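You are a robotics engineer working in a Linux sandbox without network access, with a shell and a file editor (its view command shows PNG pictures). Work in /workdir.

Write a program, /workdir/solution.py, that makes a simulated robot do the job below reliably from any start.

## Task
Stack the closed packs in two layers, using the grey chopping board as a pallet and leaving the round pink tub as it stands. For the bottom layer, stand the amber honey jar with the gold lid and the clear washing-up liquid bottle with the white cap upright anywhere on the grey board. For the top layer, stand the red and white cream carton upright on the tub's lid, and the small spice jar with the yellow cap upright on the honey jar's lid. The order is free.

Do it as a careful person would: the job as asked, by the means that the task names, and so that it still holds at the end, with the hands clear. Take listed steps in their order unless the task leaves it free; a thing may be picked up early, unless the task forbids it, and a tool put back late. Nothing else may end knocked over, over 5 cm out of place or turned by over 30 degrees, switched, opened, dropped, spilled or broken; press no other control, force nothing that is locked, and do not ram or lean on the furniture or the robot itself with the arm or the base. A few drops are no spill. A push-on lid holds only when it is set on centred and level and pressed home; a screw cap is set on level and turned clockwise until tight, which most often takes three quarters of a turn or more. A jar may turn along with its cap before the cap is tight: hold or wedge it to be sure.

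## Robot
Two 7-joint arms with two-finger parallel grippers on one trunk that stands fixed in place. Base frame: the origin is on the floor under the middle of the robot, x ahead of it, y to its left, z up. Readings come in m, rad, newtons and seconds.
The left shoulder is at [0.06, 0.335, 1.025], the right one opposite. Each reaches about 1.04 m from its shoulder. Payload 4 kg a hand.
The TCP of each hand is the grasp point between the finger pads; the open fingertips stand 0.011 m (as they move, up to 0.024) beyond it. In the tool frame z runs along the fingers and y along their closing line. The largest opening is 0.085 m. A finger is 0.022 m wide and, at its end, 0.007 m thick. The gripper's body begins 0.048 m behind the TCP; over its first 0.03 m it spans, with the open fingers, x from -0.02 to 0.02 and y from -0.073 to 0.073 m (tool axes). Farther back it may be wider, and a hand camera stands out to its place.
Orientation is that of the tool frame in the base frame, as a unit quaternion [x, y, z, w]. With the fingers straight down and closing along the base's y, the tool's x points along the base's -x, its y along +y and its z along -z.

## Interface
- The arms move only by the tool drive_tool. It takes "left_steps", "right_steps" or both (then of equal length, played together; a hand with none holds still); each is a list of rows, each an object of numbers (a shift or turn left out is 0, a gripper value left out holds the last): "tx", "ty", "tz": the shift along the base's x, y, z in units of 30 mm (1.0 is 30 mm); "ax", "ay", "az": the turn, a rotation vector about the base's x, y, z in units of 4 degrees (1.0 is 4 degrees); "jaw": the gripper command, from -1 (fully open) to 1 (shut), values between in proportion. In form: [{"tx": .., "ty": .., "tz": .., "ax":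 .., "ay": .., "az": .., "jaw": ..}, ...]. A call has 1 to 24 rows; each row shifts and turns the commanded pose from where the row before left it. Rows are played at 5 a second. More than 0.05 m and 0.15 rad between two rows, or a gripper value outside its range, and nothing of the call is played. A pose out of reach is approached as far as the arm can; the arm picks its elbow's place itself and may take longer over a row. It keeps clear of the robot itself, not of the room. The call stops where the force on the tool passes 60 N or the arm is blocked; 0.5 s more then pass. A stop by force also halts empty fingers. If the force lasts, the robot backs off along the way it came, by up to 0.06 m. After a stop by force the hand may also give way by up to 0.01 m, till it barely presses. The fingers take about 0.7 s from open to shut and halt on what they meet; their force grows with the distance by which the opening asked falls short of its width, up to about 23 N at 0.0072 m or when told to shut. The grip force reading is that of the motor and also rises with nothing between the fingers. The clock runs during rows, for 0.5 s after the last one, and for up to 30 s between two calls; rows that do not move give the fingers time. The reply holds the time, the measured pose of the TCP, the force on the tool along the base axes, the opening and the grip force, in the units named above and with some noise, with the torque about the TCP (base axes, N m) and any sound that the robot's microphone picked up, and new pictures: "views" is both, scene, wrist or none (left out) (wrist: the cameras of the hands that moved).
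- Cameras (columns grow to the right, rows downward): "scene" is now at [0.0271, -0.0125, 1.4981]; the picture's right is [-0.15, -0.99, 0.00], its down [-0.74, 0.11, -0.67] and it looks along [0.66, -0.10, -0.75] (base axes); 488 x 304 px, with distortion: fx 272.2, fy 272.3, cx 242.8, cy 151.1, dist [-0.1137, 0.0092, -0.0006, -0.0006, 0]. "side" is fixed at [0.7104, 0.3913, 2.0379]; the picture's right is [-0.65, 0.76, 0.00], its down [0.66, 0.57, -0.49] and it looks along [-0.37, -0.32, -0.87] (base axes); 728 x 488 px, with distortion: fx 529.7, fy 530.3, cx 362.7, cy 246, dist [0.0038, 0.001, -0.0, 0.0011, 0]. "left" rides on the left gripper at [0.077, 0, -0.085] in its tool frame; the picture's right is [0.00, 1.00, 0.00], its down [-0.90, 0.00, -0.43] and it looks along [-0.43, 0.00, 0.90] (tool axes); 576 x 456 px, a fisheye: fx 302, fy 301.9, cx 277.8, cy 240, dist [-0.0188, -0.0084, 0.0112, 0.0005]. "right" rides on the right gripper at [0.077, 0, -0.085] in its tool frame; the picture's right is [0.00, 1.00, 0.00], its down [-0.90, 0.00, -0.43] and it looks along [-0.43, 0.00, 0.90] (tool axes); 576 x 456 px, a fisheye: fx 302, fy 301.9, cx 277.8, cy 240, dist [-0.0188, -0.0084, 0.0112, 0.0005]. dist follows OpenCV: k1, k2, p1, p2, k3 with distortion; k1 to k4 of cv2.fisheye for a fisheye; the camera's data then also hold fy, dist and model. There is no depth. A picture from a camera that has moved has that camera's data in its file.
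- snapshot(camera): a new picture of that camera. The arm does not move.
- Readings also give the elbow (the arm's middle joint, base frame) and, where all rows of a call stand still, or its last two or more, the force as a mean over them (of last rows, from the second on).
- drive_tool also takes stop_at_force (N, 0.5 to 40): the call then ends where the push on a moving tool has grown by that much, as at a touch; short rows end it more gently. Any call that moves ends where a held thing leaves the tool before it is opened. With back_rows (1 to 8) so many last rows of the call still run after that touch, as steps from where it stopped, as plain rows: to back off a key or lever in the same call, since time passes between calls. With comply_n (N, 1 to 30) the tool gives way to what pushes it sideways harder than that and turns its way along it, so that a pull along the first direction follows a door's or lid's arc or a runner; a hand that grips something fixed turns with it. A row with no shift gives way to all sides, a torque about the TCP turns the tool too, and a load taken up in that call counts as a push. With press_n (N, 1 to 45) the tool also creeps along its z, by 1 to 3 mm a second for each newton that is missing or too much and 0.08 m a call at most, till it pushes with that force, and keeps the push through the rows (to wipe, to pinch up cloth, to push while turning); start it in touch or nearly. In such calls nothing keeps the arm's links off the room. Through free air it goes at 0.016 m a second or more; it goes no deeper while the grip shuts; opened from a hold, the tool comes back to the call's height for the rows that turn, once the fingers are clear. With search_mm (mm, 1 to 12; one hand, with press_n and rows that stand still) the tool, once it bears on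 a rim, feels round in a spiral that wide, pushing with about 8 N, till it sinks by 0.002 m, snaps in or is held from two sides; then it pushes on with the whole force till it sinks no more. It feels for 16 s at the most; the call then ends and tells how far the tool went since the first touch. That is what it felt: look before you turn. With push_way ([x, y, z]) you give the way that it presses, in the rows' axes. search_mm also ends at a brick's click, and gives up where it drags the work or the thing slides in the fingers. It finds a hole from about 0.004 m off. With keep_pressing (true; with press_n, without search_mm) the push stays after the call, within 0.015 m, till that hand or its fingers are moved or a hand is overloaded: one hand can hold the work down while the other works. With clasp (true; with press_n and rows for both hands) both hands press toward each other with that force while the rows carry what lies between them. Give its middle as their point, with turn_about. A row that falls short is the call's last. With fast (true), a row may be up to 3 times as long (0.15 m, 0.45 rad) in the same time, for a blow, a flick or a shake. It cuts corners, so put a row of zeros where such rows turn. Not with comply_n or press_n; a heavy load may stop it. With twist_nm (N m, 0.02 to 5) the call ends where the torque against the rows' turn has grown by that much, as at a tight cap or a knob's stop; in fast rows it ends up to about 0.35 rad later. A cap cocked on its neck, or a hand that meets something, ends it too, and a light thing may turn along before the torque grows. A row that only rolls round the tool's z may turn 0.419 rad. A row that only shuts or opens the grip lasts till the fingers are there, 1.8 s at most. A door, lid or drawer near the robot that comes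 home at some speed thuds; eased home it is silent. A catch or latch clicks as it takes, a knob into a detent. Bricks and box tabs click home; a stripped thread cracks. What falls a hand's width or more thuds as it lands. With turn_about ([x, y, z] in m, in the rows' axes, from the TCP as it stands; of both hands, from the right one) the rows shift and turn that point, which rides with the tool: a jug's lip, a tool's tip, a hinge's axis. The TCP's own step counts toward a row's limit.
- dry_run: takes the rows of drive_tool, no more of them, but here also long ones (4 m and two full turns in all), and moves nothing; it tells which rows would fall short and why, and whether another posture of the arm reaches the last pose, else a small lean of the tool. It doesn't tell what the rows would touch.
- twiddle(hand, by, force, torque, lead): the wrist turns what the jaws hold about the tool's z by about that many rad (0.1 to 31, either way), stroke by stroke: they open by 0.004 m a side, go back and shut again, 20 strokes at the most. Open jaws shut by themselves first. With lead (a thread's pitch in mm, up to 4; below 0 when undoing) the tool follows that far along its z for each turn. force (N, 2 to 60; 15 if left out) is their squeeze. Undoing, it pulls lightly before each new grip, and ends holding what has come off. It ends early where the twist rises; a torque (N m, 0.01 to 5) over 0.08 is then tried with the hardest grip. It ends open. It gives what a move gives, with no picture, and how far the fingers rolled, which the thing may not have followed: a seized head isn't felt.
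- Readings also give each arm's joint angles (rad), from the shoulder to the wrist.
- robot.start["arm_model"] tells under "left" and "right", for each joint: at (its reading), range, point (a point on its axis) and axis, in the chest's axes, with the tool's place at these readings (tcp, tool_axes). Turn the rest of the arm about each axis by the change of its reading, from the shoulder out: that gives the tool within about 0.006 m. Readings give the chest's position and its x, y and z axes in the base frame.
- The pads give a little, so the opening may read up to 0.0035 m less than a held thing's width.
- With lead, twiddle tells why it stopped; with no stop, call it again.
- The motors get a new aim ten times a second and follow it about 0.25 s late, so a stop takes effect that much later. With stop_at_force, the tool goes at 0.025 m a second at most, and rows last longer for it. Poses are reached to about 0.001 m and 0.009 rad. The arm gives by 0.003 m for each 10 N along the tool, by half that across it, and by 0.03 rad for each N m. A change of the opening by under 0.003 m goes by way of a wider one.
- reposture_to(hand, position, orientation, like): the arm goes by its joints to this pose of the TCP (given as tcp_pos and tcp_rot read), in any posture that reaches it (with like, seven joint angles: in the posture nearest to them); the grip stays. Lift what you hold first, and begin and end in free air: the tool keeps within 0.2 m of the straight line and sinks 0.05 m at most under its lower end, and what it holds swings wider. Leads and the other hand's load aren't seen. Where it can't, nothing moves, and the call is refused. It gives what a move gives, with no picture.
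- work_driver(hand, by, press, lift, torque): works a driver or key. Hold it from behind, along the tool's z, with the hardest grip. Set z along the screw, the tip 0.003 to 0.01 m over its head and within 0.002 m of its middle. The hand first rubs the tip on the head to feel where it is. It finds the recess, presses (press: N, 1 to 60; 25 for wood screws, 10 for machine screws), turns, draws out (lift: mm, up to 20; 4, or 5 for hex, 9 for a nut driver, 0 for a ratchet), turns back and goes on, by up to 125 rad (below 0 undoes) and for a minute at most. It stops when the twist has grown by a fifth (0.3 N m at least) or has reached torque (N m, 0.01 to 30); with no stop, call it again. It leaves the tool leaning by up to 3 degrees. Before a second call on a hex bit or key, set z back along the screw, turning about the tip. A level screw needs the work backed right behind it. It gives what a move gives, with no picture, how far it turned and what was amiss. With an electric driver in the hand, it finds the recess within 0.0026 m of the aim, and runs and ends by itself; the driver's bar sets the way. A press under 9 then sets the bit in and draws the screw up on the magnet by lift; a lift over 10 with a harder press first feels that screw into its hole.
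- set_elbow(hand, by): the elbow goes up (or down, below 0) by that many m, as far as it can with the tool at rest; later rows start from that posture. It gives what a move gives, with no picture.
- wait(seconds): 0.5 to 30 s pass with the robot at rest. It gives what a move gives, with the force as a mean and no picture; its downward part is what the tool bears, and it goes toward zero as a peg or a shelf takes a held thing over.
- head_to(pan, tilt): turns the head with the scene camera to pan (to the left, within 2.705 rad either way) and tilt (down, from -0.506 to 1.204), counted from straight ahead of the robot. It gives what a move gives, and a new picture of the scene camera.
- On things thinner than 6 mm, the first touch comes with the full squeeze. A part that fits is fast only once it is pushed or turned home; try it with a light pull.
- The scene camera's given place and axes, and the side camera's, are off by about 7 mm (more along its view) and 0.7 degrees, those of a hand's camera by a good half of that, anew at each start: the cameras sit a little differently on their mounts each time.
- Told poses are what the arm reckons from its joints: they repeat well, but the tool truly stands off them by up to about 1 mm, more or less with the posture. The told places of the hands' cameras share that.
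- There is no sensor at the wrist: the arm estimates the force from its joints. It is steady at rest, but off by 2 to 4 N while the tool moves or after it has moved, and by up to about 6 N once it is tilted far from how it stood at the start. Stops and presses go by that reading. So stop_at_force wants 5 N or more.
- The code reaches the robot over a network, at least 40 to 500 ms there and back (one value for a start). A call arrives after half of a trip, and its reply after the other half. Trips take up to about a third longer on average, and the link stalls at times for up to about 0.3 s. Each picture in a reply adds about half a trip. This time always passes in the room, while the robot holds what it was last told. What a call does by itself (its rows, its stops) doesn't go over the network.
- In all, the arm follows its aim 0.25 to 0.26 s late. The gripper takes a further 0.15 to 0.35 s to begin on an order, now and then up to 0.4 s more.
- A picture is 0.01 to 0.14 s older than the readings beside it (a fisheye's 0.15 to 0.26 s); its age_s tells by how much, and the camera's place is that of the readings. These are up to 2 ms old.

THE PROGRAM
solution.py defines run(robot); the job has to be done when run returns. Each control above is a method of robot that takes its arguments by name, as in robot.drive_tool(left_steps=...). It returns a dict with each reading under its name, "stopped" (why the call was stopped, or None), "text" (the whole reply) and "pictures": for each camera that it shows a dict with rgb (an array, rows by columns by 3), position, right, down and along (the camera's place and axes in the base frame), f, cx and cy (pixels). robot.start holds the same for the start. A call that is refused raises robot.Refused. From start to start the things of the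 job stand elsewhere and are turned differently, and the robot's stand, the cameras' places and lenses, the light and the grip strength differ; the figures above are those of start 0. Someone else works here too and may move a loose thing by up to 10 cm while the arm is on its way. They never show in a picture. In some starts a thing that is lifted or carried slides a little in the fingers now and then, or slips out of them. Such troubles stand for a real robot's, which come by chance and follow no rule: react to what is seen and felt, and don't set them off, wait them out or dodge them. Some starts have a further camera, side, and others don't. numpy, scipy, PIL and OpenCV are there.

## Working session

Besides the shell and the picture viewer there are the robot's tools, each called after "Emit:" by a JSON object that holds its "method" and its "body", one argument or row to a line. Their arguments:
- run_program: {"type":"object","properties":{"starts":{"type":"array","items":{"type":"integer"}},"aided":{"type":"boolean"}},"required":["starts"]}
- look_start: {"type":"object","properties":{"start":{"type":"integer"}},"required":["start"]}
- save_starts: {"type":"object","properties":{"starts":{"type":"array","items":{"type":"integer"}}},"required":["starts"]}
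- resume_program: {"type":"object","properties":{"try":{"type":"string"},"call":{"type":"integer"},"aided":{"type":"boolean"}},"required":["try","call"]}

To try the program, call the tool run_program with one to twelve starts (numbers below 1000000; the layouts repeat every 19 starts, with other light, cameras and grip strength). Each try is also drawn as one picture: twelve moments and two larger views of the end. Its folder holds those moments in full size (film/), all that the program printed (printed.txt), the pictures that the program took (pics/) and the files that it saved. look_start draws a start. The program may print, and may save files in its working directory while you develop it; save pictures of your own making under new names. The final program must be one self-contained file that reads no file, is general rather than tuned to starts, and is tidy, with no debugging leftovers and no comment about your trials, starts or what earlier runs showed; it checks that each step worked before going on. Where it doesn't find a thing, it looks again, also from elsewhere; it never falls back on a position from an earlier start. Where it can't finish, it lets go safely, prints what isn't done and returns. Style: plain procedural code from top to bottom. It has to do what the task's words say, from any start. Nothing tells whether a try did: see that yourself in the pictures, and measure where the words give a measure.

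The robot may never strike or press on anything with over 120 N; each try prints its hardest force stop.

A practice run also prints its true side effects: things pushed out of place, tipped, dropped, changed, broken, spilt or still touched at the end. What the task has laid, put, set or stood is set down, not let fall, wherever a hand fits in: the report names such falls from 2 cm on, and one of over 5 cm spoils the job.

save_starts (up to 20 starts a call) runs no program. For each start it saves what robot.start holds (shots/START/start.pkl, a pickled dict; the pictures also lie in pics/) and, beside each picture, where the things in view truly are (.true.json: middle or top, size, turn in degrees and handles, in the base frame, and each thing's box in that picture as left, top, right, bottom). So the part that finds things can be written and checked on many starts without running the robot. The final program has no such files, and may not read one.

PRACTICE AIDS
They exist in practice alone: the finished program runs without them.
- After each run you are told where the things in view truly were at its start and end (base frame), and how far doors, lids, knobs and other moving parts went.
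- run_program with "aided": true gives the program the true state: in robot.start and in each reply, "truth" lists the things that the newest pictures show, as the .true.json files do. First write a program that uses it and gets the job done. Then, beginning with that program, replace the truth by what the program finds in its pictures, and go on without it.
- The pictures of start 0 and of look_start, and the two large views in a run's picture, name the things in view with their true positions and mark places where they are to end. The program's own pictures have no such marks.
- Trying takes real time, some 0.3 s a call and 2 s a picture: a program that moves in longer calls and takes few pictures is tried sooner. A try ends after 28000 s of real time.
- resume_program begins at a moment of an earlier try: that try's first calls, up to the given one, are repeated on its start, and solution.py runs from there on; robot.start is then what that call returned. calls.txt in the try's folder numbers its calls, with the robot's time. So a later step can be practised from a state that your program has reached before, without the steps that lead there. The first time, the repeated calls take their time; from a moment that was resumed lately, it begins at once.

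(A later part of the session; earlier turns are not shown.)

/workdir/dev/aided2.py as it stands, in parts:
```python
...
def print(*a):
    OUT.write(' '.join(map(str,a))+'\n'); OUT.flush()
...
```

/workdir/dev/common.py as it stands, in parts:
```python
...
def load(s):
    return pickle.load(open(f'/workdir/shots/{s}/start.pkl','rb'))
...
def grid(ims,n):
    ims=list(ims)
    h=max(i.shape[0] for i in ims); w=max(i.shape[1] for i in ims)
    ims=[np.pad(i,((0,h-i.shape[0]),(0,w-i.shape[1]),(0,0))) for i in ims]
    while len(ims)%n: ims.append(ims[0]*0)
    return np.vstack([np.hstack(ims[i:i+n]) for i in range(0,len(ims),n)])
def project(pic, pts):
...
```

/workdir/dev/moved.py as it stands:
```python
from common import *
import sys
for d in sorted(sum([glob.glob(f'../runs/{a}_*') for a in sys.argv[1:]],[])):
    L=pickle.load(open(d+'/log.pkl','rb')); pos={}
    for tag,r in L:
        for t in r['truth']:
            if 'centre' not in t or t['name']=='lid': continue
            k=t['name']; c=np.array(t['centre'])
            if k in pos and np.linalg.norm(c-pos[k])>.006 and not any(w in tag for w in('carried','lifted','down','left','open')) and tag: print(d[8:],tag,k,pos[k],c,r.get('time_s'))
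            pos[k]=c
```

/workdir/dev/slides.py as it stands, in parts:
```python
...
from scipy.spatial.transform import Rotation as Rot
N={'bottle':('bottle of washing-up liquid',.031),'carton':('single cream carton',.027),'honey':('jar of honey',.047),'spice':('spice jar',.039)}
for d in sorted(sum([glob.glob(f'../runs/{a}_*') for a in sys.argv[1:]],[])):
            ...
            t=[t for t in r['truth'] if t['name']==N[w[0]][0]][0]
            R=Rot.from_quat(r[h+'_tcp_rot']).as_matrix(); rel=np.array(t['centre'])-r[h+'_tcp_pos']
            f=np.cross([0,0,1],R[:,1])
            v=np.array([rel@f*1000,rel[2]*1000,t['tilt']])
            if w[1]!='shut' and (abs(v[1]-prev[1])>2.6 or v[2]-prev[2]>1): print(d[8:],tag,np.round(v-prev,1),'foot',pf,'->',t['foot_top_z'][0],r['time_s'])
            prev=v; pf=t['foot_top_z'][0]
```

View /workdir/dev/a.png

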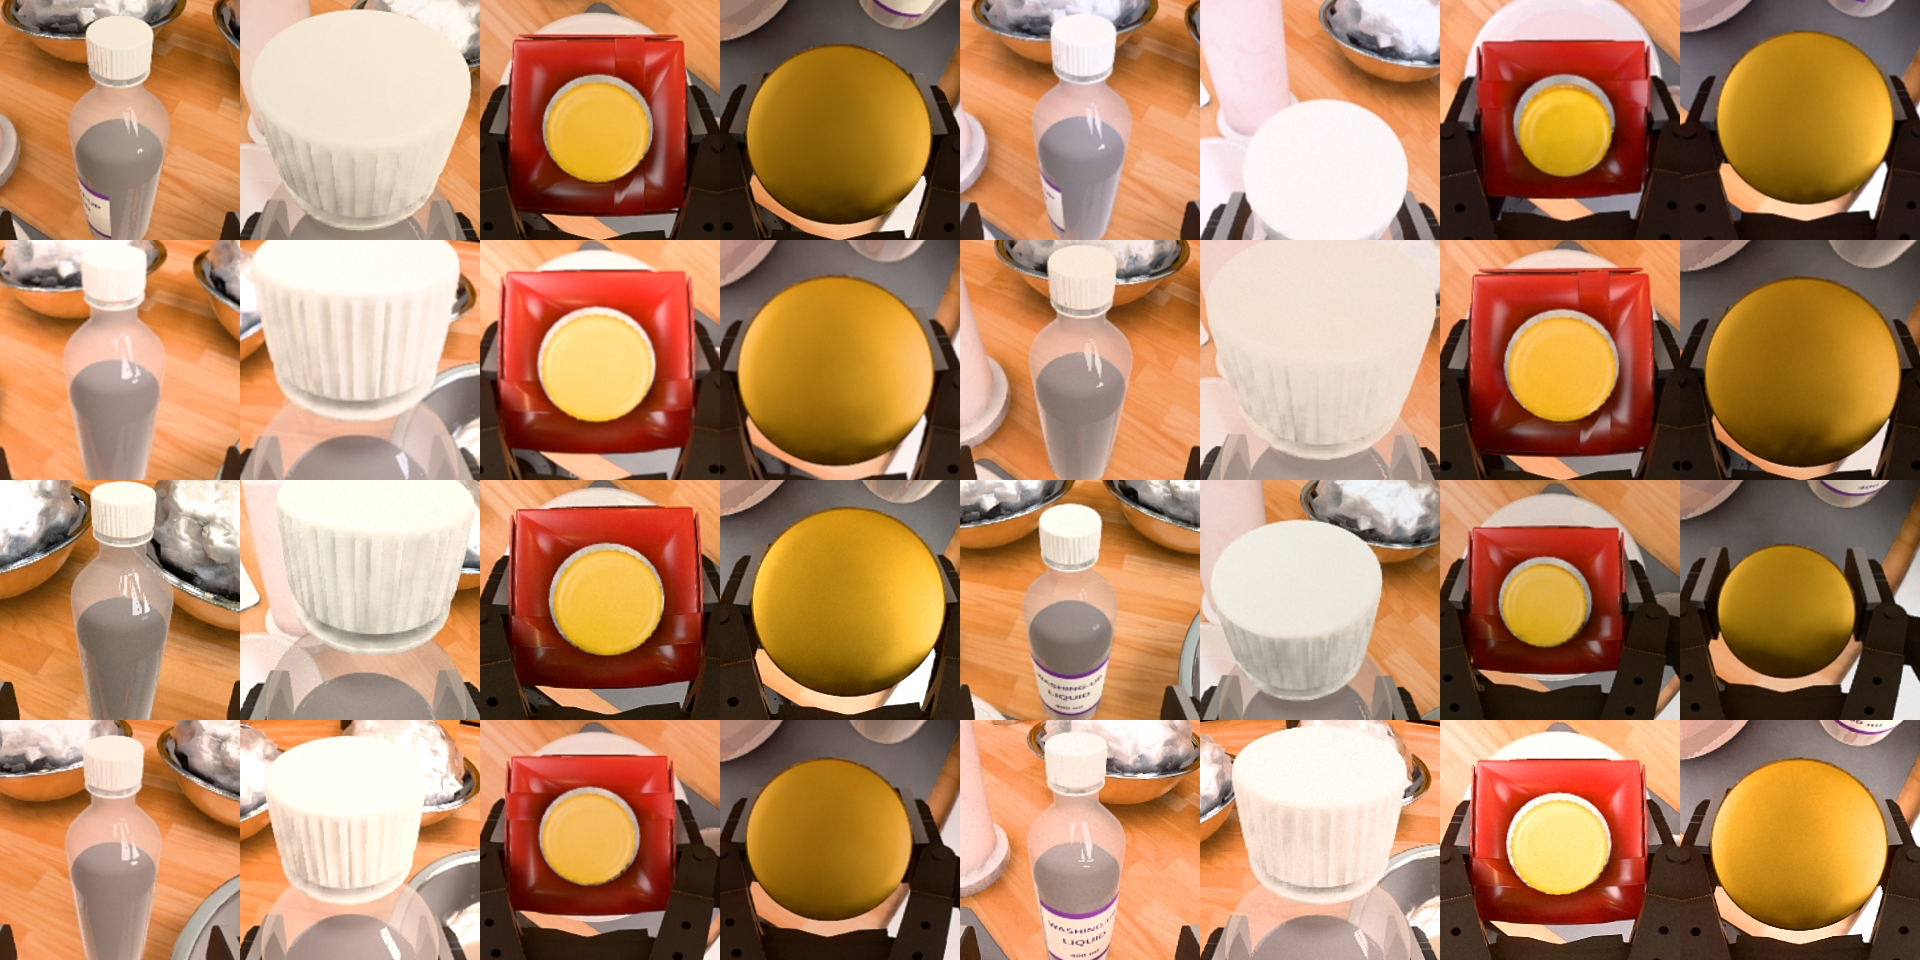

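```bash
cd /workdir/dev; python3 moved.py 003 004 | grep -v -E "steel bowl|foil|roll" | head
python3 -c "
from common import *
ims=[]
for s in (7,13,16):
    L=pickle.load(open(f'../runs/004_start{s}/log.pkl','rb'))
    P={t:list(r['pictures'].values())[-1] for t,r in L if r['pictures']}
    p=dict(P['bottle hover']); p.update(position=np.array([.077,0,-.085]),right=[0,1,0],down=[-.9028,0,-.43],along=[-.43,0,.9028])
    im=(255*(p['rgb'][...,::-1]/255)**.6).astype(np.uint8)
    im=cv2.resize(im,None,fx=3,fy=3,interpolation=cv2.INTER_CUBIC)
    for u in project(p,[(x,s*y,z) for s in(1,-1) for x in(.011,-.011) for y in(.0425,.0495) for z in(.011,-.0265)]): cv2.circle(im,tuple(int(v) for v in u*3+1.5),2,(0,0,255),-1)
    ims.append(im[810:])
cv2.imwrite('a.png',grid(ims,1))
"
```

```text
(no output)
```

View /workdir/dev/a.png

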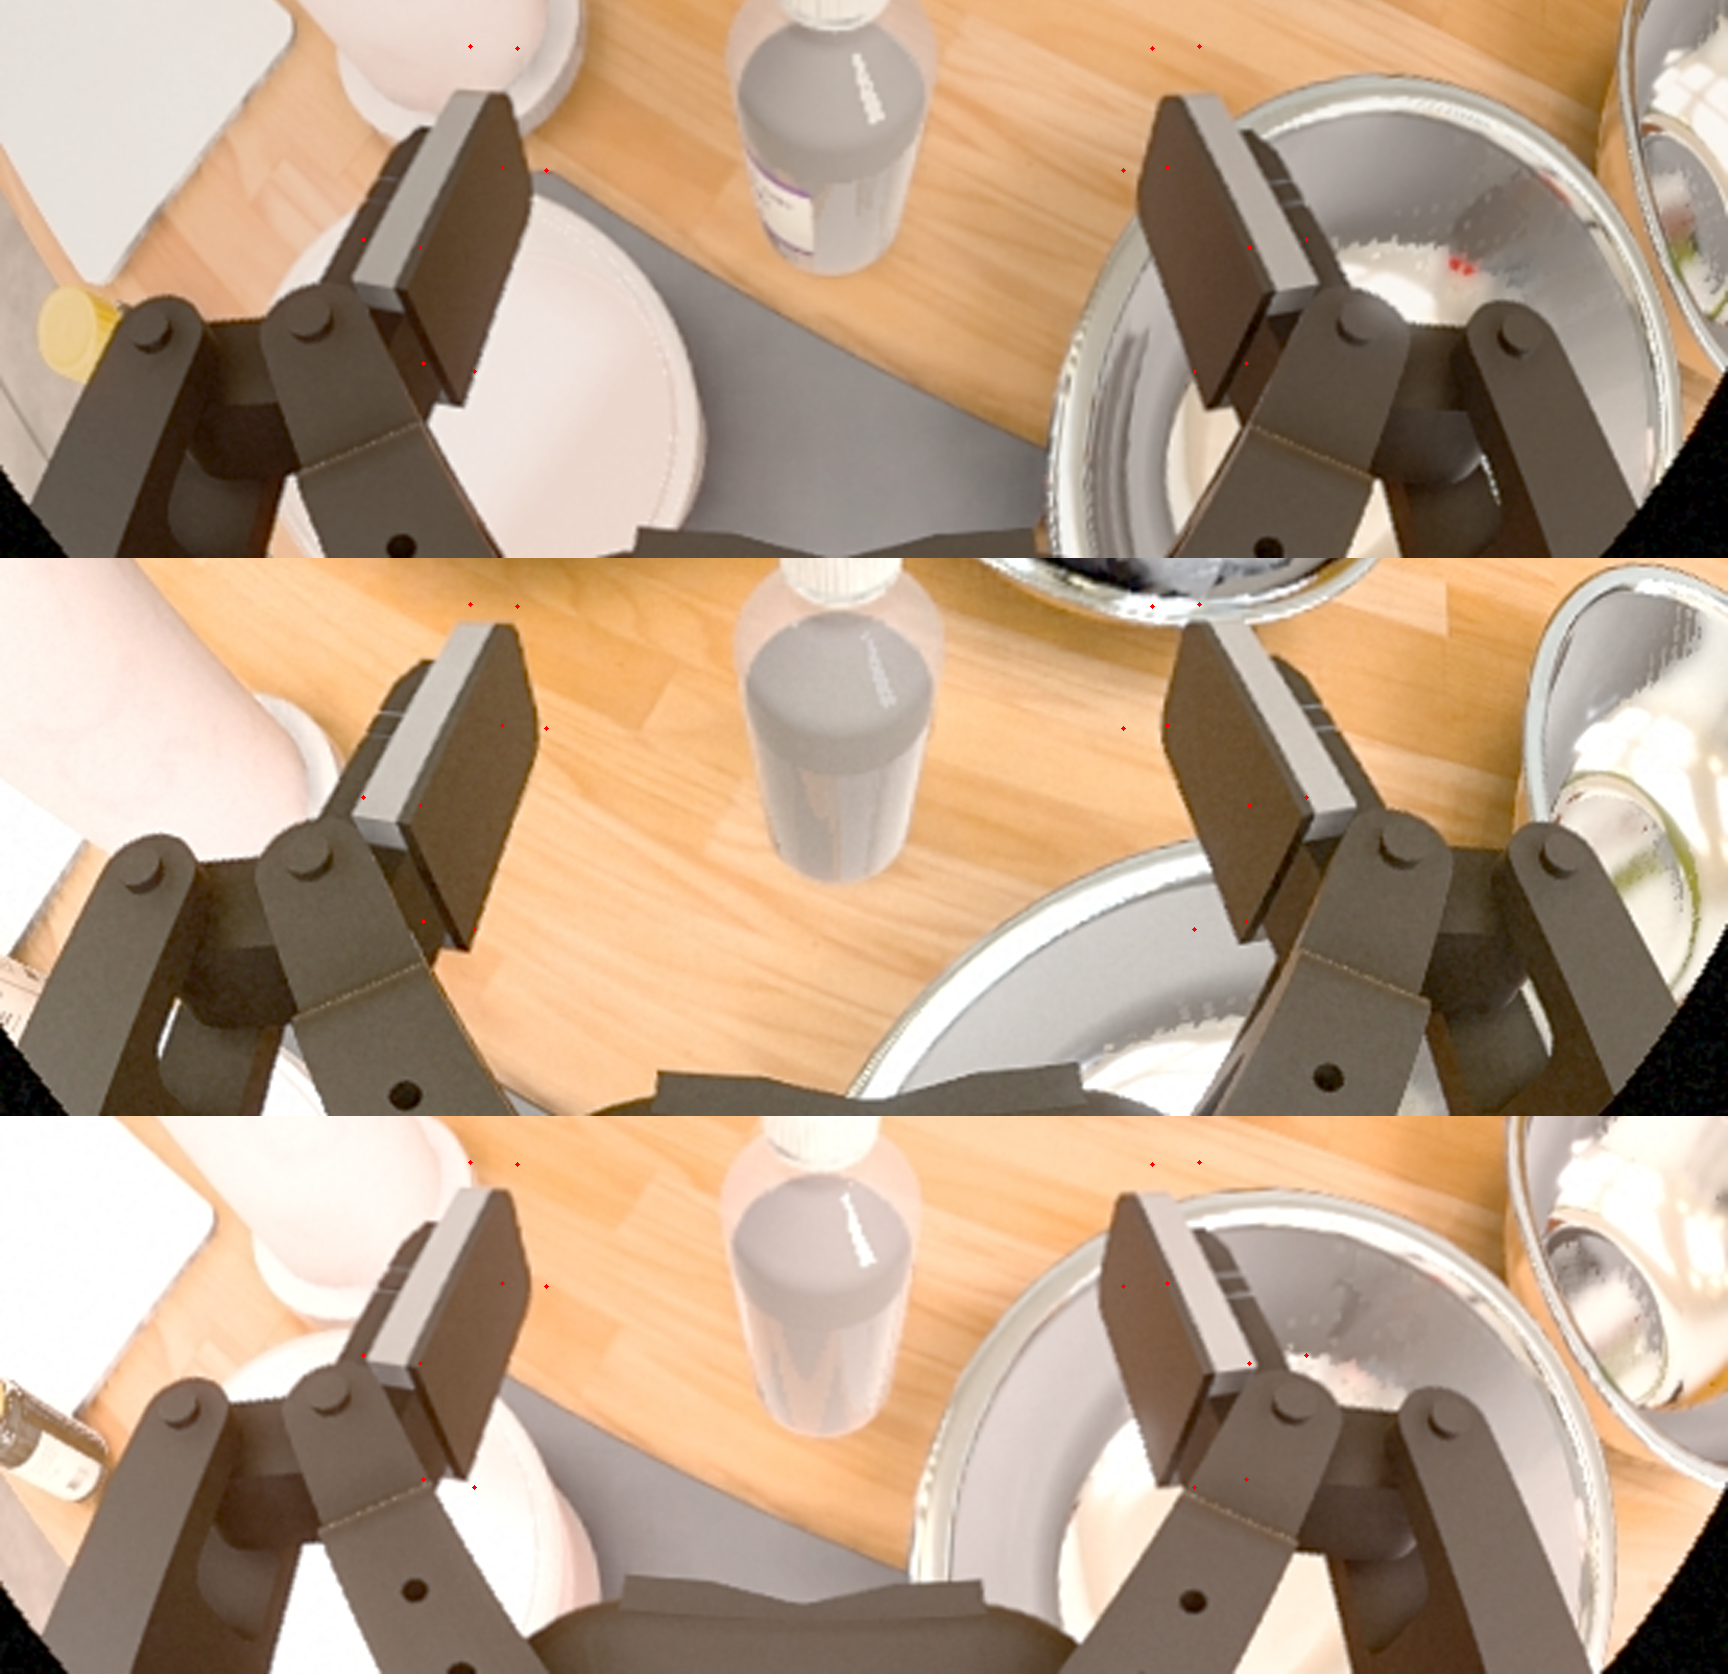

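```bash
cd /workdir/dev; cat > vis0.py <<'E'
import numpy as np, cv2, pickle, glob
from scipy.spatial.transform import Rotation as Rot
def project(view, points):
    x, y, z = np.moveaxis((points - view['position']) @ view['axes'], -1, 0)
    k = view['dist']
    if view['model'] == 'fisheye':
        r = np.hypot(x, y) + 1e-9
        t = np.arctan2(r, z)
        s = t * np.polyval([*k[::-1], 1], t * t) / r
        a, b = x * s, y * s
    else:
        x, y = x / np.maximum(z, 1e-3), y / np.maximum(z, 1e-3)
        r2 = np.minimum(x * x + y * y, 2.5)
        s = 1 + r2 * (k[0] + r2 * (k[1] + r2 * k[4]))
        a = x * s + 2 * k[2] * x * y + k[3] * (r2 + 2 * x * x)
        b = y * s + 2 * k[3] * x * y + k[2] * (r2 + 2 * y * y)
    return np.stack([view['cx'] + view['f'] * a, view['cy'] + view['fy'] * b], -1)
def sample(image, uv):
    flat = uv.reshape(len(uv), -1, 2).astype(np.float32)
    return cv2.remap(image, flat, None, cv2.INTER_LINEAR).reshape(uv.shape[:-1] + image.shape[2:])
def edge_field(rgb, blur, floor):
    im = cv2.GaussianBlur(rgb.astype(np.float32), (0, 0), blur)
    gy, gx = np.gradient(im, axis=(0, 1))
    xx, yy, xy = (gx * gx).sum(2), (gy * gy).sum(2), (gx * gy).sum(2)
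    n = 2 * int(2 * blur) + 1
    peak = cv2.dilate(xx + yy, np.ones((n, n))) + (floor / blur) ** 2
    return np.dstack([xx - yy, 2 * xy]) / peak[..., None]
def edge_votes(view, lines, level):
    uv = project(view, lines)
    d = np.diff(uv, axis=-2)
    length = np.hypot(d[..., 0], d[..., 1]) + 1e-6
    e = sample(view['edges'][level], uv[..., 1:, :] - d / 2)
    fit = (e[..., 0] * (d[..., 1] ** 2 - d[..., 0] ** 2) - 2 * e[..., 1] * d[..., 0] * d[..., 1]) / length
    return fit.reshape(len(uv), -1).sum(1), length.reshape(len(uv), -1).sum(1)
def edge_fit(view, lines, level):
    a,b=edge_votes(view,lines,level); return a/b
def climb(score, start, spread, rounds=10, count=150):
    rng = np.random.default_rng(0)
    best = np.array([start], float); cov = np.diag(np.square(spread))
    for _ in range(rounds):
        trials = np.vstack([best, rng.multivariate_normal(best[:3].mean(0), cov, count)])
        values = score(trials)
        best = trials[np.argsort(-values)[:count // 10]]
        cov = 0.15 * cov + np.cov(best.T)
    return best[0], values.max()
MOUNT=np.array([.077,0,-.085]); AX=np.array([[0,1,0],[-.9028,0,-.43],[-.43,0,.9028]]).T
T=.0044
PAD=np.array([np.linspace(np.multiply(a,[1,s,1]),np.multiply(b,[1,s,1]),9) for s in(1,-1) for a,b in(
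 ((.011,.0435,T),(.011,.049,T)),((.011,.0435,T),(.011,.049,T)),((.011,.0435,T),(.011,.049,T)),((.009,.0427,T),(-.009,.0427,T)),((-.011,.0427,T-.002),(-.011,.0427,T-.036)),
 ((.011,.0439,T-.002),(.011,.0439,T-.036)),((.011,.0493,T-.002),(.011,.0493,T-.036)),((.011,.044,T-.0375),(.011,.049,T-.0375)))])
def base_view(p):
    v=dict(p); v['axes']=np.array([p['right'],p['down'],p['along']]).T
    v['edges']=[edge_field(p['rgb'],b,5) for b in(1,2.5)]
    return v
def calib(pics):
    vs=[dict(base_view(p),position=MOUNT,axes=AX) for p in pics]
    def sc(x,l):
        c=PAD-MOUNT-x[:,None,None,:3]
        c=c-np.cross(x[:,None,None,3:],c)+MOUNT
        return sum(edge_fit(v,c,l) for v in vs)/len(vs)-.004*((x[:,3:]/.005)**2).sum(1)
    x,s=climb(lambda x:sc(x,1),np.zeros(6),[.003]*3+[.0001]*3,6,1500)
    return climb(lambda x:sc(x,0),x,[.0005]*3+[.003]*3,16,300)
def logs(*ids):
    for d in sorted(sum([glob.glob(f'/workdir/runs/{a}_*') for a in ids],[])):
        L=pickle.load(open(d+'/log.pkl','rb')); last=None; out=[]
        for t,r in L:
            if 'time_s' in r: last=r
            for c,p in r['pictures'].items(): out.append((t,c,p,last,r.get('truth')))
        yield d.split('/')[-1],out
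def hand_view(c,p,r,x):
    v=base_view(p); R=Rot.from_quat(r[c+'_tcp_rot']).as_matrix()
    v['position']=r[c+'_tcp_pos']+R@(MOUNT+x[:3]); v['axes']=R@Rot.from_rotvec(x[3:]).as_matrix()@AX
    return v
N={'bottle':'bottle of washing-up liquid','carton':'single cream carton','honey':'jar of honey','spice':'spice jar'}
def tr(truth,n):
    t=[t for t in truth if t['name']==N[n]]
    return (np.array([*t[0]['centre'][:2],t[0]['foot_top_z'][0]]),t[0]['yaw'],t[0]['tilt']) if t else (None,0,99)
E
cat > t1.py <<'E'
from vis0 import *
np.set_printoptions(precision=1,suppress=True,linewidth=200)
A=np.linspace(0,2*np.pi,49); C=np.stack([np.cos(A),np.sin(A),0*A],1)
CAL={}
for d,L in logs('004'):
    cal={}
    for h in('left','right'):
        cal[h],s=calib([p for t,c,p,r,_ in L if c==h and t in('start','survey','bottle hover')]); cal[h+'s']=s
    CAL[d]=cal; out=[]
    for n,H,rad in(('honey',.116,.0235),('spice',.103,.0195)):
        for t,c,p,r,T_ in L:
            if t in(n+' pre',n+' at',n+' hover'):
                v=hand_view(c,p,r,cal[c]); f=tr(T_,n)[0]+[0,0,H]
                x,s=climb(lambda x:edge_fit(v,f+x[:,None]+rad*C,0),np.zeros(3),[.002]*3); out.append(x*1000)
    print(d[9:],cal['right']*1000,round(cal['rights'],2),round(cal['lefts'],2),*out)
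pickle.dump(CAL,open('cal.pkl','wb'))
E
time python3 t1.py
```

```text
10 [-3.1  0.4  1.7 -5.4  1.2  1.1] 0.64 0.64 [-3.3  0.6  2.9] [-3.3  0.6  3.6] [-4.4  0.1  4.9] [-4.4  1.2  2.9] [-0.2 -0.1 -4.4] [-5.   1.   0.8]
11 [-2.8 -0.8  0.4  3.7  2.  -2. ] 0.66 0.63 [-2.7  0.1  3.5] [-3.1 -0.   4.2] [-4.2 -0.1  4.9] [-4.9 -2.6  4.1] [-0.7 -0.2 -4.2] [-4.2 -1.1  1.2]
12 [-3.7 -5.3 -5.1  3.8  1.7  1. ] 0.63 0.63 [-1.9 -0.6  0.6] [-3.5 -0.5  3.7] [-4.4 -0.1  4.5] [-5.5  2.4  4.5] [-1.   0.6 -4.6] [-4.7  1.3  0.3]
13 [-4.3 -2.7 -0.2 -2.8  1.9 -0.9] 0.66 0.62 [-3.2  0.   3.7] [-3.7 -0.3  3.6] [-4.6 -0.8  4.6] [-5.3  0.8  1.7] [ 0.1 -0.1 -6.1] [-4.6  0.2  1. ]
14 [-0.4 -0.7 -6.6 -8.2  2.1  3.9] 0.62 0.65 [-3.5  0.1  2.8] [-4.3 -0.   3.4] [-4.7 -0.5  4.5] [-4.5 -0.3  4.9] [-0.4 -0.6 -3.2] [-3.6  0.1  0.3]
15 [  5.8   4.  -11.9  -6.5   2.3  -3.7] 0.61 0.61 [-3.1  1.8  1.4] [-3.8  0.6  3.3] [-5.2 -0.3  4.1] [-5.5  0.4  4.4] [-0.7 -0.  -4.7] [-4.8  0.1  0.8]
16 [ 4.2  2.7 -9.7 -2.   2.  -2.6] 0.63 0.63 [-2.4  0.2  3.5] [-3.2 -0.2  4.3] [-4.3 -0.3  5.1] [-5.9  0.   6.2] [-0.8 -0.5 -3.6] [-4.7 -0.2  0.7]
17 [ 2.1 -0.6 -6.1 -5.5  1.1 -1.4] 0.62 0.63 [-3.1  0.5  2.5] [-3.   0.2  2.7] [-4.5 -0.2  4.9] [-4.5  2.6  6.6] [ 0.4  0.3 -4.5] [-4.1  1.2 -0.4]
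18 [ 1.6  0.6 -2.8 -4.2  2.4  0. ] 0.67 0.65 [-3.   0.2  1.2] [-3.4  0.8  2.9] [-4.2  0.7  4.3] [-6.   0.1  3. ] [-0.4 -0.  -5. ] [-4.4  0.4  0.4]
7 [ 0.8 -0.1 -1.2  2.2  4.  -3.5] 0.64 0.62 [-3.1  0.7  3.1] [-3.6  0.5  3.8] [-3.  -0.1 -0.8] [-5.2  0.6  5.4] [ 0.   0.2 -3.5] [-4.1  1.5  1.1]
8 [-3.9 -1.   6.  -4.2  0.4  1.2] 0.63 0.64 [-4.1 -0.2  3.3] [-3.7  0.3  3.9] [-4.4 -0.   4.5] [-4.1 -0.4  4.9] [-0.4 -0.3 -3.2] [-4.4  0.1  0.5]
9 [-0.1 -1.8 -6.1 -1.8  3.   2.4] 0.67 0.65 [-3.7  0.3  2.3] [-3.9 -0.1  3.3] [-4.7 -0.   4.6] [-4.   1.4  4.9] [ 0.  -0.6 -4.5] [-4.4  0.6  1.1]
real	0m15.006s
user	0m14.822s
sys	0m0.574s
```

```bash
cd /workdir/dev; sed -i 's/^T=.0044/T=.011/' vis0.py; sed -i 's/\[.003\]\*3+\[.0001\]\*3,6,1500/[.004,.004,.006]+[.0001]*3,6,3000/' vis0.py; python3 t1.py
```

```text
10 [-3.1  0.4  8.3 -5.3  1.3  1.1] 0.64 0.64 [ 1.   0.4 -2.2] [ 1.   0.2 -1.4] [-0.1 -0.1 -0.1] [-0.4  0.5 -1.8] [ 4.  -0.9 -9.7] [-0.8  0.2 -4.2]
11 [-2.8 -0.9  7.   3.3  2.2 -2.4] 0.66 0.63 [ 1.5 -0.2 -1.7] [ 1.1 -0.3 -0.9] [ 0.1 -0.3 -0.1] [-0.9 -1.2 -1.1] [ 3.3  1.2 -9.3] [-0.2  0.3 -3.8]
12 [-3.7 -5.3  1.5  3.9  1.9  0.9] 0.63 0.63 [ 2.4 -0.5 -4.5] [ 0.7 -0.3 -1.5] [-0.2  0.1 -0.6] [-1.4  1.3 -0.3] [ 3.  -0.5 -9.7] [-0.6  0.1 -4.7]
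13 [-4.3 -2.6  6.4 -2.2  1.9 -0.6] 0.66 0.62 [ 1.   0.6 -1.4] [ 0.6  0.2 -1.6] [-0.4 -0.4 -0.4] [-0.9  0.7 -3.2] [  4.1  -0.2 -10.3] [-0.4  0.2 -4.1]
14 [-0.4 -0.6 -0.  -8.2  2.   4. ] 0.62 0.65 [ 0.6  0.9 -2.3] [-0.2  0.7 -1.6] [-0.5  0.3 -0.6] [-0.1 -0.4 -0.8] [ 3.9 -0.8 -8.3] [ 0.6 -0.1 -4.8]
15 [ 5.8  4.  -5.3 -6.3  2.4 -3.6] 0.61 0.61 [ 1.1  1.5 -3.5] [ 0.4  0.4 -1.7] [-0.9 -0.5 -0.9] [-1.4  0.3 -0.7] [ 3.5 -0.1 -9.6] [-0.5  0.1 -4.1]
16 [ 4.3  2.6 -3.  -1.9  1.6 -2.9] 0.63 0.63 [ 1.8  0.1 -1.7] [ 1.  -0.3 -0.9] [-0.  -0.4  0. ] [-1.7  0.1  1.6] [ 3.5 -0.4 -8.6] [-0.4 -0.2 -4.4]
17 [ 2.1 -0.5  0.5 -5.2  0.9 -1.4] 0.62 0.63 [ 1.2  0.3 -3.2] [-0.3 -0.1  0.3] [-0.3 -0.5 -0.2] [-0.5  1.2  1.8] [ 4.4 -1.1 -9.7] [-0.1 -0.1 -5.5]
18 [ 1.6  0.6  3.9 -4.1  2.3 -0.2] 0.67 0.65 [ 1.1 -0.4 -3.9] [ 0.7  0.2 -2.1] [-0.  -0.  -0.7] [-1.8 -0.5 -1.8] [  3.9  -0.6 -10. ] [-0.2 -0.2 -4.7]
7 [ 0.9 -0.1  5.5  2.4  2.7 -2.9] 0.64 0.62 [ 0.9  0.4 -2.2] [ 0.6  0.1 -1.5] [-0.  -0.1  0.1] [-1.4  0.1  1.6] [ 4.2 -0.3 -8.5] [ 0.1  1.  -4. ]
8 [-3.9 -1.  12.6 -4.3  0.8  1.3] 0.63 0.64 [ 0.1 -0.5 -1.3] [ 0.5  0.1 -1. ] [-0.3 -0.4  0.1] [ 0.3 -0.8 -0.4] [ 3.9 -0.5 -8.4] [-0.1 -0.  -4.6]
9 [-0.1 -1.8  0.5 -1.8  3.1  2.3] 0.67 0.65 [ 0.5 -0.5 -2.6] [ 0.3 -0.9 -1.7] [-0.6 -0.8 -0.5] [0.1 0.1 0.2] [ 4.2 -1.8 -9.6] [-0.3 -0.6 -4. ]
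```

```bash
cd /workdir/dev; cat > t2.py <<'E'
from vis0 import *
from common import grid
CAL=pickle.load(open('cal.pkl','rb'))
H={'bottle':.216,'carton':.136,'honey':.116,'spice':.103}
acc={}
for d,L in logs('004'):
    if d[9:] in('8','11','12'): L=[l for l in L if l[0] not in('spice left','spice survey')]
    for t,c,p,r,T_ in L:
        if c not in('left','right') or not(t.split()[-1] in('hover','pre','left','survey','carried')): continue
        v=hand_view(c,p,r,CAL[d][c]); rgb=p['rgb'].astype(np.float32)
        for n in H:
            f,yaw,tilt=tr(T_,n)
            if tilt>0: continue
            u=v['position']-f; dist=np.linalg.norm(u-[0,0,H[n]]); uv=project(v,np.array([f,f+[0,0,H[n]]]))
            if dist>.4 or uv[:,1].max()>300 or uv.min()<25 or uv[:,0].max()>550: continue
            az=np.arctan2(u[1],u[0]); hd=np.hypot(*u[:2])
            Z,Rr=np.meshgrid(np.arange(H[n]+.01,-.01,-.0005),np.arange(.008,.036,.0005),indexing='ij')
            for key,a in(('far',np.linspace(1.3,2*np.pi-1.3,25)),('near',np.linspace(-1.5,1.5,21))):
                a=a+az; k=np.ones_like(a)
                if n=='carton': k=1/np.cos((a-np.radians(yaw)+np.pi/4)%(np.pi/2)-np.pi/4)
                K=np.where(Rr[...,None]>.021,k,1)
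                P=f+np.stack([Rr[...,None]*K*np.cos(a),Rr[...,None]*K*np.sin(a),Z[...,None]+0*a],-1)
                if key=='near' and hd<.045: continue
                acc.setdefault((n,key),[]).append(edge_fit(v,P.reshape(-1,len(a),3),0).reshape(Z.shape))
            if hd>.09:
                a=az+np.linspace(-.9,.9,56); rad={'bottle':.031,'carton':.0285,'honey':.027,'spice':.021}[n]
                acc.setdefault((n,'col'),[]).append(sample(rgb,project(v,f+np.stack([rad*np.cos(a)+0*Z,rad*np.sin(a)+0*Z,Z],-1))))
ims=[]
from scipy.ndimage import maximum_filter
for (n,key),a in sorted(acc.items()):
    m=np.mean(a,0)
    if key=='col': im=np.median(a,0)[...,::-1].astype(np.uint8)
    else:
        im=cv2.applyColorMap((np.clip(m,0,1)*255).astype(np.uint8),cv2.COLORMAP_INFERNO)
        pk=np.argwhere((m==maximum_filter(m,5))&(m>.38)); pk=sorted(pk,key=lambda p:-m[tuple(p)])[:8]
        print(n,key,len(a),[(round(float(H[n]*1000+10-i*.5),1),float(8+j*.5),round(float(m[i,j]),2)) for i,j in pk])
    ims.append(cv2.resize(im,None,fx=2,fy=2,interpolation=cv2.INTER_NEAREST))
cv2.imwrite('a.png',grid(ims,12))
E
time python3 t2.py
```

```text
bottle far 40 [(215.5, 15.5, 0.6), (124.0, 29.5, 0.45)]
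bottle near 40 [(193.5, 15.5, 0.47), (4.5, 30.5, 0.45), (216.0, 15.5, 0.38)]
carton far 76 [(122.0, 27.0, 0.45), (135.5, 13.0, 0.42)]
carton near 73 [(122.5, 16.0, 0.6), (126.0, 13.5, 0.47), (135.5, 12.5, 0.44), (122.0, 26.5, 0.43), (118.0, 12.0, 0.42)]
honey far 63 [(116.0, 23.5, 0.55)]
honey near 63 [(75.0, 24.5, 0.54), (115.5, 23.0, 0.44), (0.0, 24.0, 0.39), (-3.0, 23.5, 0.39)]
spice far 57 [(102.5, 19.0, 0.56)]
spice near 57 [(84.5, 19.0, 0.53), (10.5, 21.5, 0.47), (103.5, 18.5, 0.45), (57.0, 20.5, 0.42)]
real	0m24.779s
user	0m24.514s
sys	0m0.958s
```

View /workdir/dev/a.png

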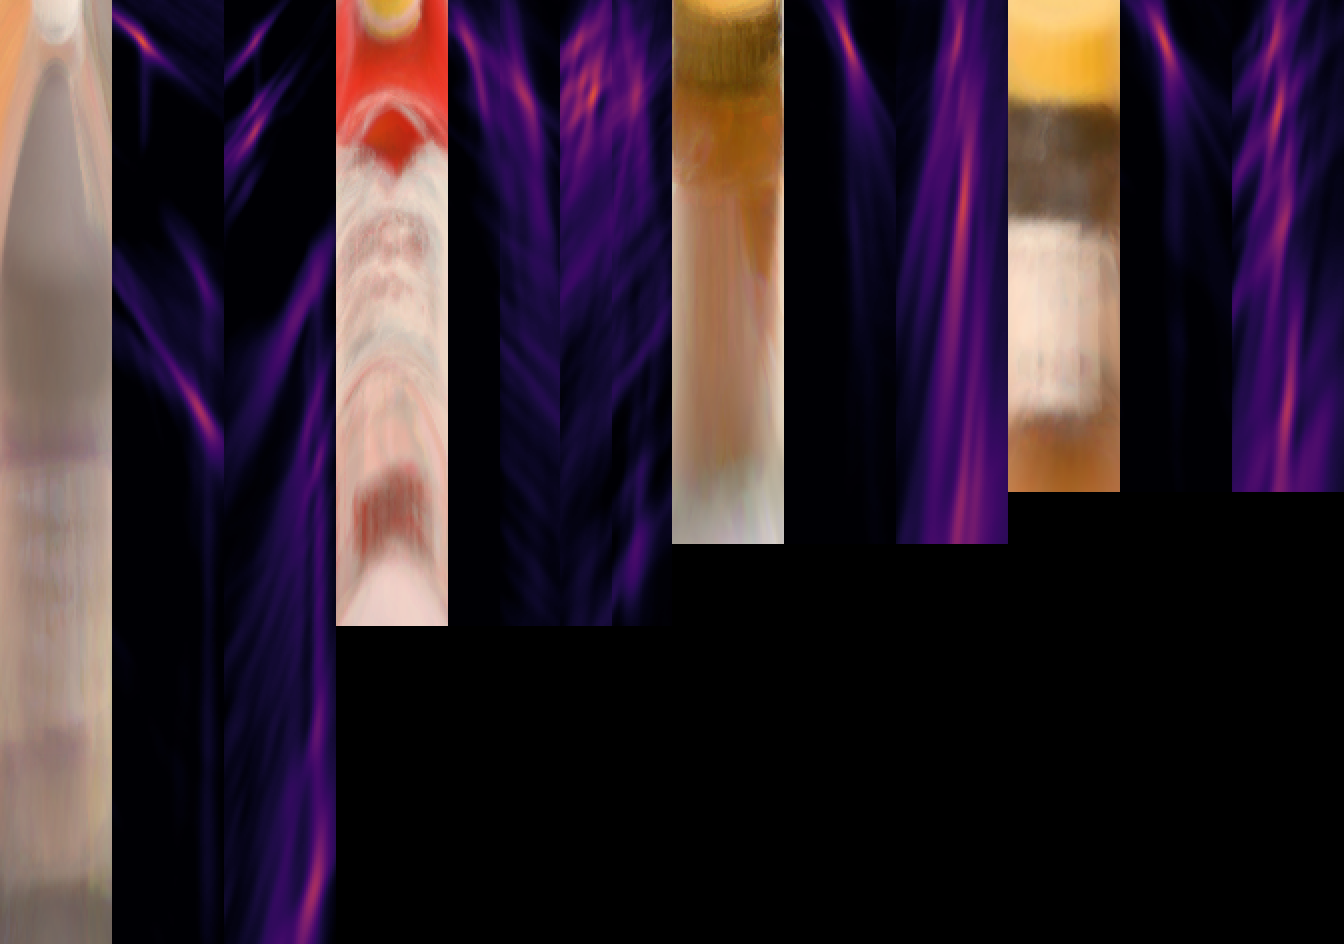

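```bash
cd /workdir/dev
cat > t3.py <<'E'
from vis0 import *
np.set_printoptions(precision=2,suppress=True,linewidth=200)
CAL=pickle.load(open('cal.pkl','rb'))
parts={'bottle':[('cap',0.008,.2155),('liq',.02,.120),('low',.03,.02)],'carton':[('cap',.007,.1355),('red',.022,.122)],'honey':[('lid',.015,.116),('lidside',.0234,.108),('body',.026,.06)],'spice':[('cap',.012,.1025),('capside',.019,.093),('dark',.021,.07)]}
acc={}
for d,L in logs('004'):
    for t,c,p,r,T_ in L:
        if c=='side' or not(t.split()[-1] in('hover','pre','survey','lifted')): continue
        v=hand_view(c,p,r,CAL[d][c]) if c!='scene' else base_view(p)
        rgb=cv2.GaussianBlur(p['rgb'].astype(np.float32),(0,0),.8)
        mx,mn=rgb.max(2),rgb.min(2); m=(mx>70)&(mx<245)&(mn>.75*mx)
        g=np.median(rgb[m]/rgb[m].mean(1,keepdims=True),0); rgb/=g
        hsv=cv2.cvtColor(rgb/255,cv2.COLOR_RGB2HSV)
        w=(hsv[...,1]>.3)&(hsv[...,2]>.45); wood=np.median(hsv[w],0)
        k='scene' if c=='scene' else 'hand'
        acc.setdefault(('wood','',k),[]).append(wood); acc.setdefault(('gain','',k),[]).append(g)
        hsv[...,0]=(hsv[...,0]-wood[0]+180)%360-180; hsv[...,2]/=wood[2]
        acc.setdefault(('woodrel','',k),[]).extend(hsv[w][::3000])
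        for n in parts:
            f,yaw,tilt=tr(T_,n)
            if tilt>0 or (t.split()[0]!=n and 'survey' not in t): continue
            u=v['position']-f; az=np.arctan2(u[1],u[0]); hd=np.hypot(*u[:2])
            for key,rad,z in parts[n]:
                if key in('body','dark','lidside','capside','low') and hd<.2: continue
                a=az+np.linspace(-.5,.5,5); uv=project(v,f+np.stack([rad*np.cos(a),rad*np.sin(a),z+0*a],-1)[None])
                if uv.min()<20 or uv[...,0].max()>556 or c=='scene': continue
                acc.setdefault((n,key,k),[]).append(np.median(sample(hsv,uv)[0],0))
        b=[t_ for t_ in T_ if t_['name']=='grey chopping board']
        if b and t=='survey' and c!='left':
            b=np.array(b[0].get('top',b[0].get('centre'))); acc.setdefault(('board','',k),[]).append(sample(hsv,project(v,(b+[-.02,-.07,0])[None,None]))[0,0])
            acc.setdefault(('tub','',k),[]).append(sample(hsv,project(v,(b+[0,.055,.106])[None,None]))[0,0])
for k,a in sorted(acc.items()): print(*k,len(a),*np.percentile(a,[3,15,50,85,97],axis=0).T)
E
python3 t3.py
```

```text
board  hand 12 [-175.65 -173.16 -160.36 -139.48 -106.48] [0.02 0.03 0.04 0.04 0.09] [0.56 0.58 0.61 0.67 0.74]
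board  scene 4 [-169.59 -166.05 -160.01 -136.44 -121.43] [0.03 0.03 0.04 0.05 0.05] [0.55 0.56 0.58 0.59 0.59]
bottle cap hand 152 [-73.34 116.05 159.49 167.64 170.75] [0.02 0.03 0.06 0.13 0.17] [1.03 1.07 1.14 1.21 1.28]
bottle liq hand 153 [-153.1   -41.95  -10.95   -0.93   15.17] [0.01 0.02 0.07 0.38 0.64] [0.48 0.54 0.65 0.78 0.98]
bottle low hand 120 [-165.18 -120.71  -47.91    6.17  115.83] [0.01 0.03 0.05 0.08 0.18] [0.54 0.58 0.7  1.   1.04]
carton cap hand 151 [14.53 15.49 17.73 26.48 38.96] [0.22 0.29 0.38 0.49 0.6 ] [0.98 1.01 1.04 1.08 1.13]
carton red hand 151 [-24.51 -22.7  -19.88 -16.76 -15.28] [0.39 0.55 0.77 0.85 0.93] [0.82 0.86 0.91 0.97 1.  ]
gain  hand 264 [1.01 1.02 1.08 1.11 1.12] [0.97 0.97 0.99 1.   1.  ] [0.9  0.91 0.93 0.99 1.  ]
gain  scene 60 [1.   1.05 1.08 1.11 1.12] [0.97 0.97 0.98 1.   1.01] [0.91 0.91 0.94 0.98 0.99]
honey body hand 78 [-18.92  -0.71   1.65   4.     5.84] [0.39 0.55 0.74 0.86 0.9 ] [0.56 0.61 0.74 0.93 1.  ]
honey lid hand 148 [ 8.88 12.2  13.71 14.81 21.26] [0.25 0.43 0.66 0.81 0.86] [0.37 0.73 0.95 1.02 1.03]
honey lidside hand 78 [ 3.69  6.12  9.17 12.56 13.76] [0.4  0.58 0.84 0.96 0.98] [0.4  0.43 0.52 0.59 0.66]
spice cap hand 145 [14.94 15.74 18.37 24.06 33.2 ] [0.23 0.31 0.38 0.48 0.62] [1.   1.01 1.04 1.08 1.12]
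spice capside hand 66 [14.46 14.74 17.34 20.46 28.33] [0.36 0.4  0.49 0.69 0.86] [0.85 0.96 1.01 1.04 1.08]
spice dark hand 66 [0.78 2.92 5.32 8.34 9.5 ] [0.17 0.23 0.34 0.39 0.46] [0.34 0.4  0.47 0.51 0.57]
tub  hand 12 [-99.67 -48.89 -20.73  98.86 148.31] [0.01 0.02 0.05 0.07 0.1 ] [0.99 1.   1.01 1.06 1.12]
tub  scene 4 [-26.89 -21.29 -11.21  84.02 145.36] [0.02 0.03 0.06 0.08 0.09] [1.07 1.07 1.09 1.11 1.12]
wood  hand 264 [26.51 27.08 28.24 30.12 32.35] [0.45 0.47 0.52 0.57 0.62] [0.73 0.79 0.86 0.91 0.96]
wood  scene 60 [27.72 28.58 29.84 30.34 30.66] [0.59 0.6  0.62 0.66 0.68] [0.62 0.68 0.75 0.81 0.83]
woodrel  hand 6741 [-6.09 -1.91  0.02  2.81 14.39] [0.32 0.39 0.53 0.72 0.88] [0.59 0.74 1.   1.05 1.11]
woodrel  scene 1155 [-3.85 -1.66 -0.01  3.92  6.47] [0.35 0.45 0.63 0.84 0.95] [0.65 0.77 0.97 1.13 1.22]
```

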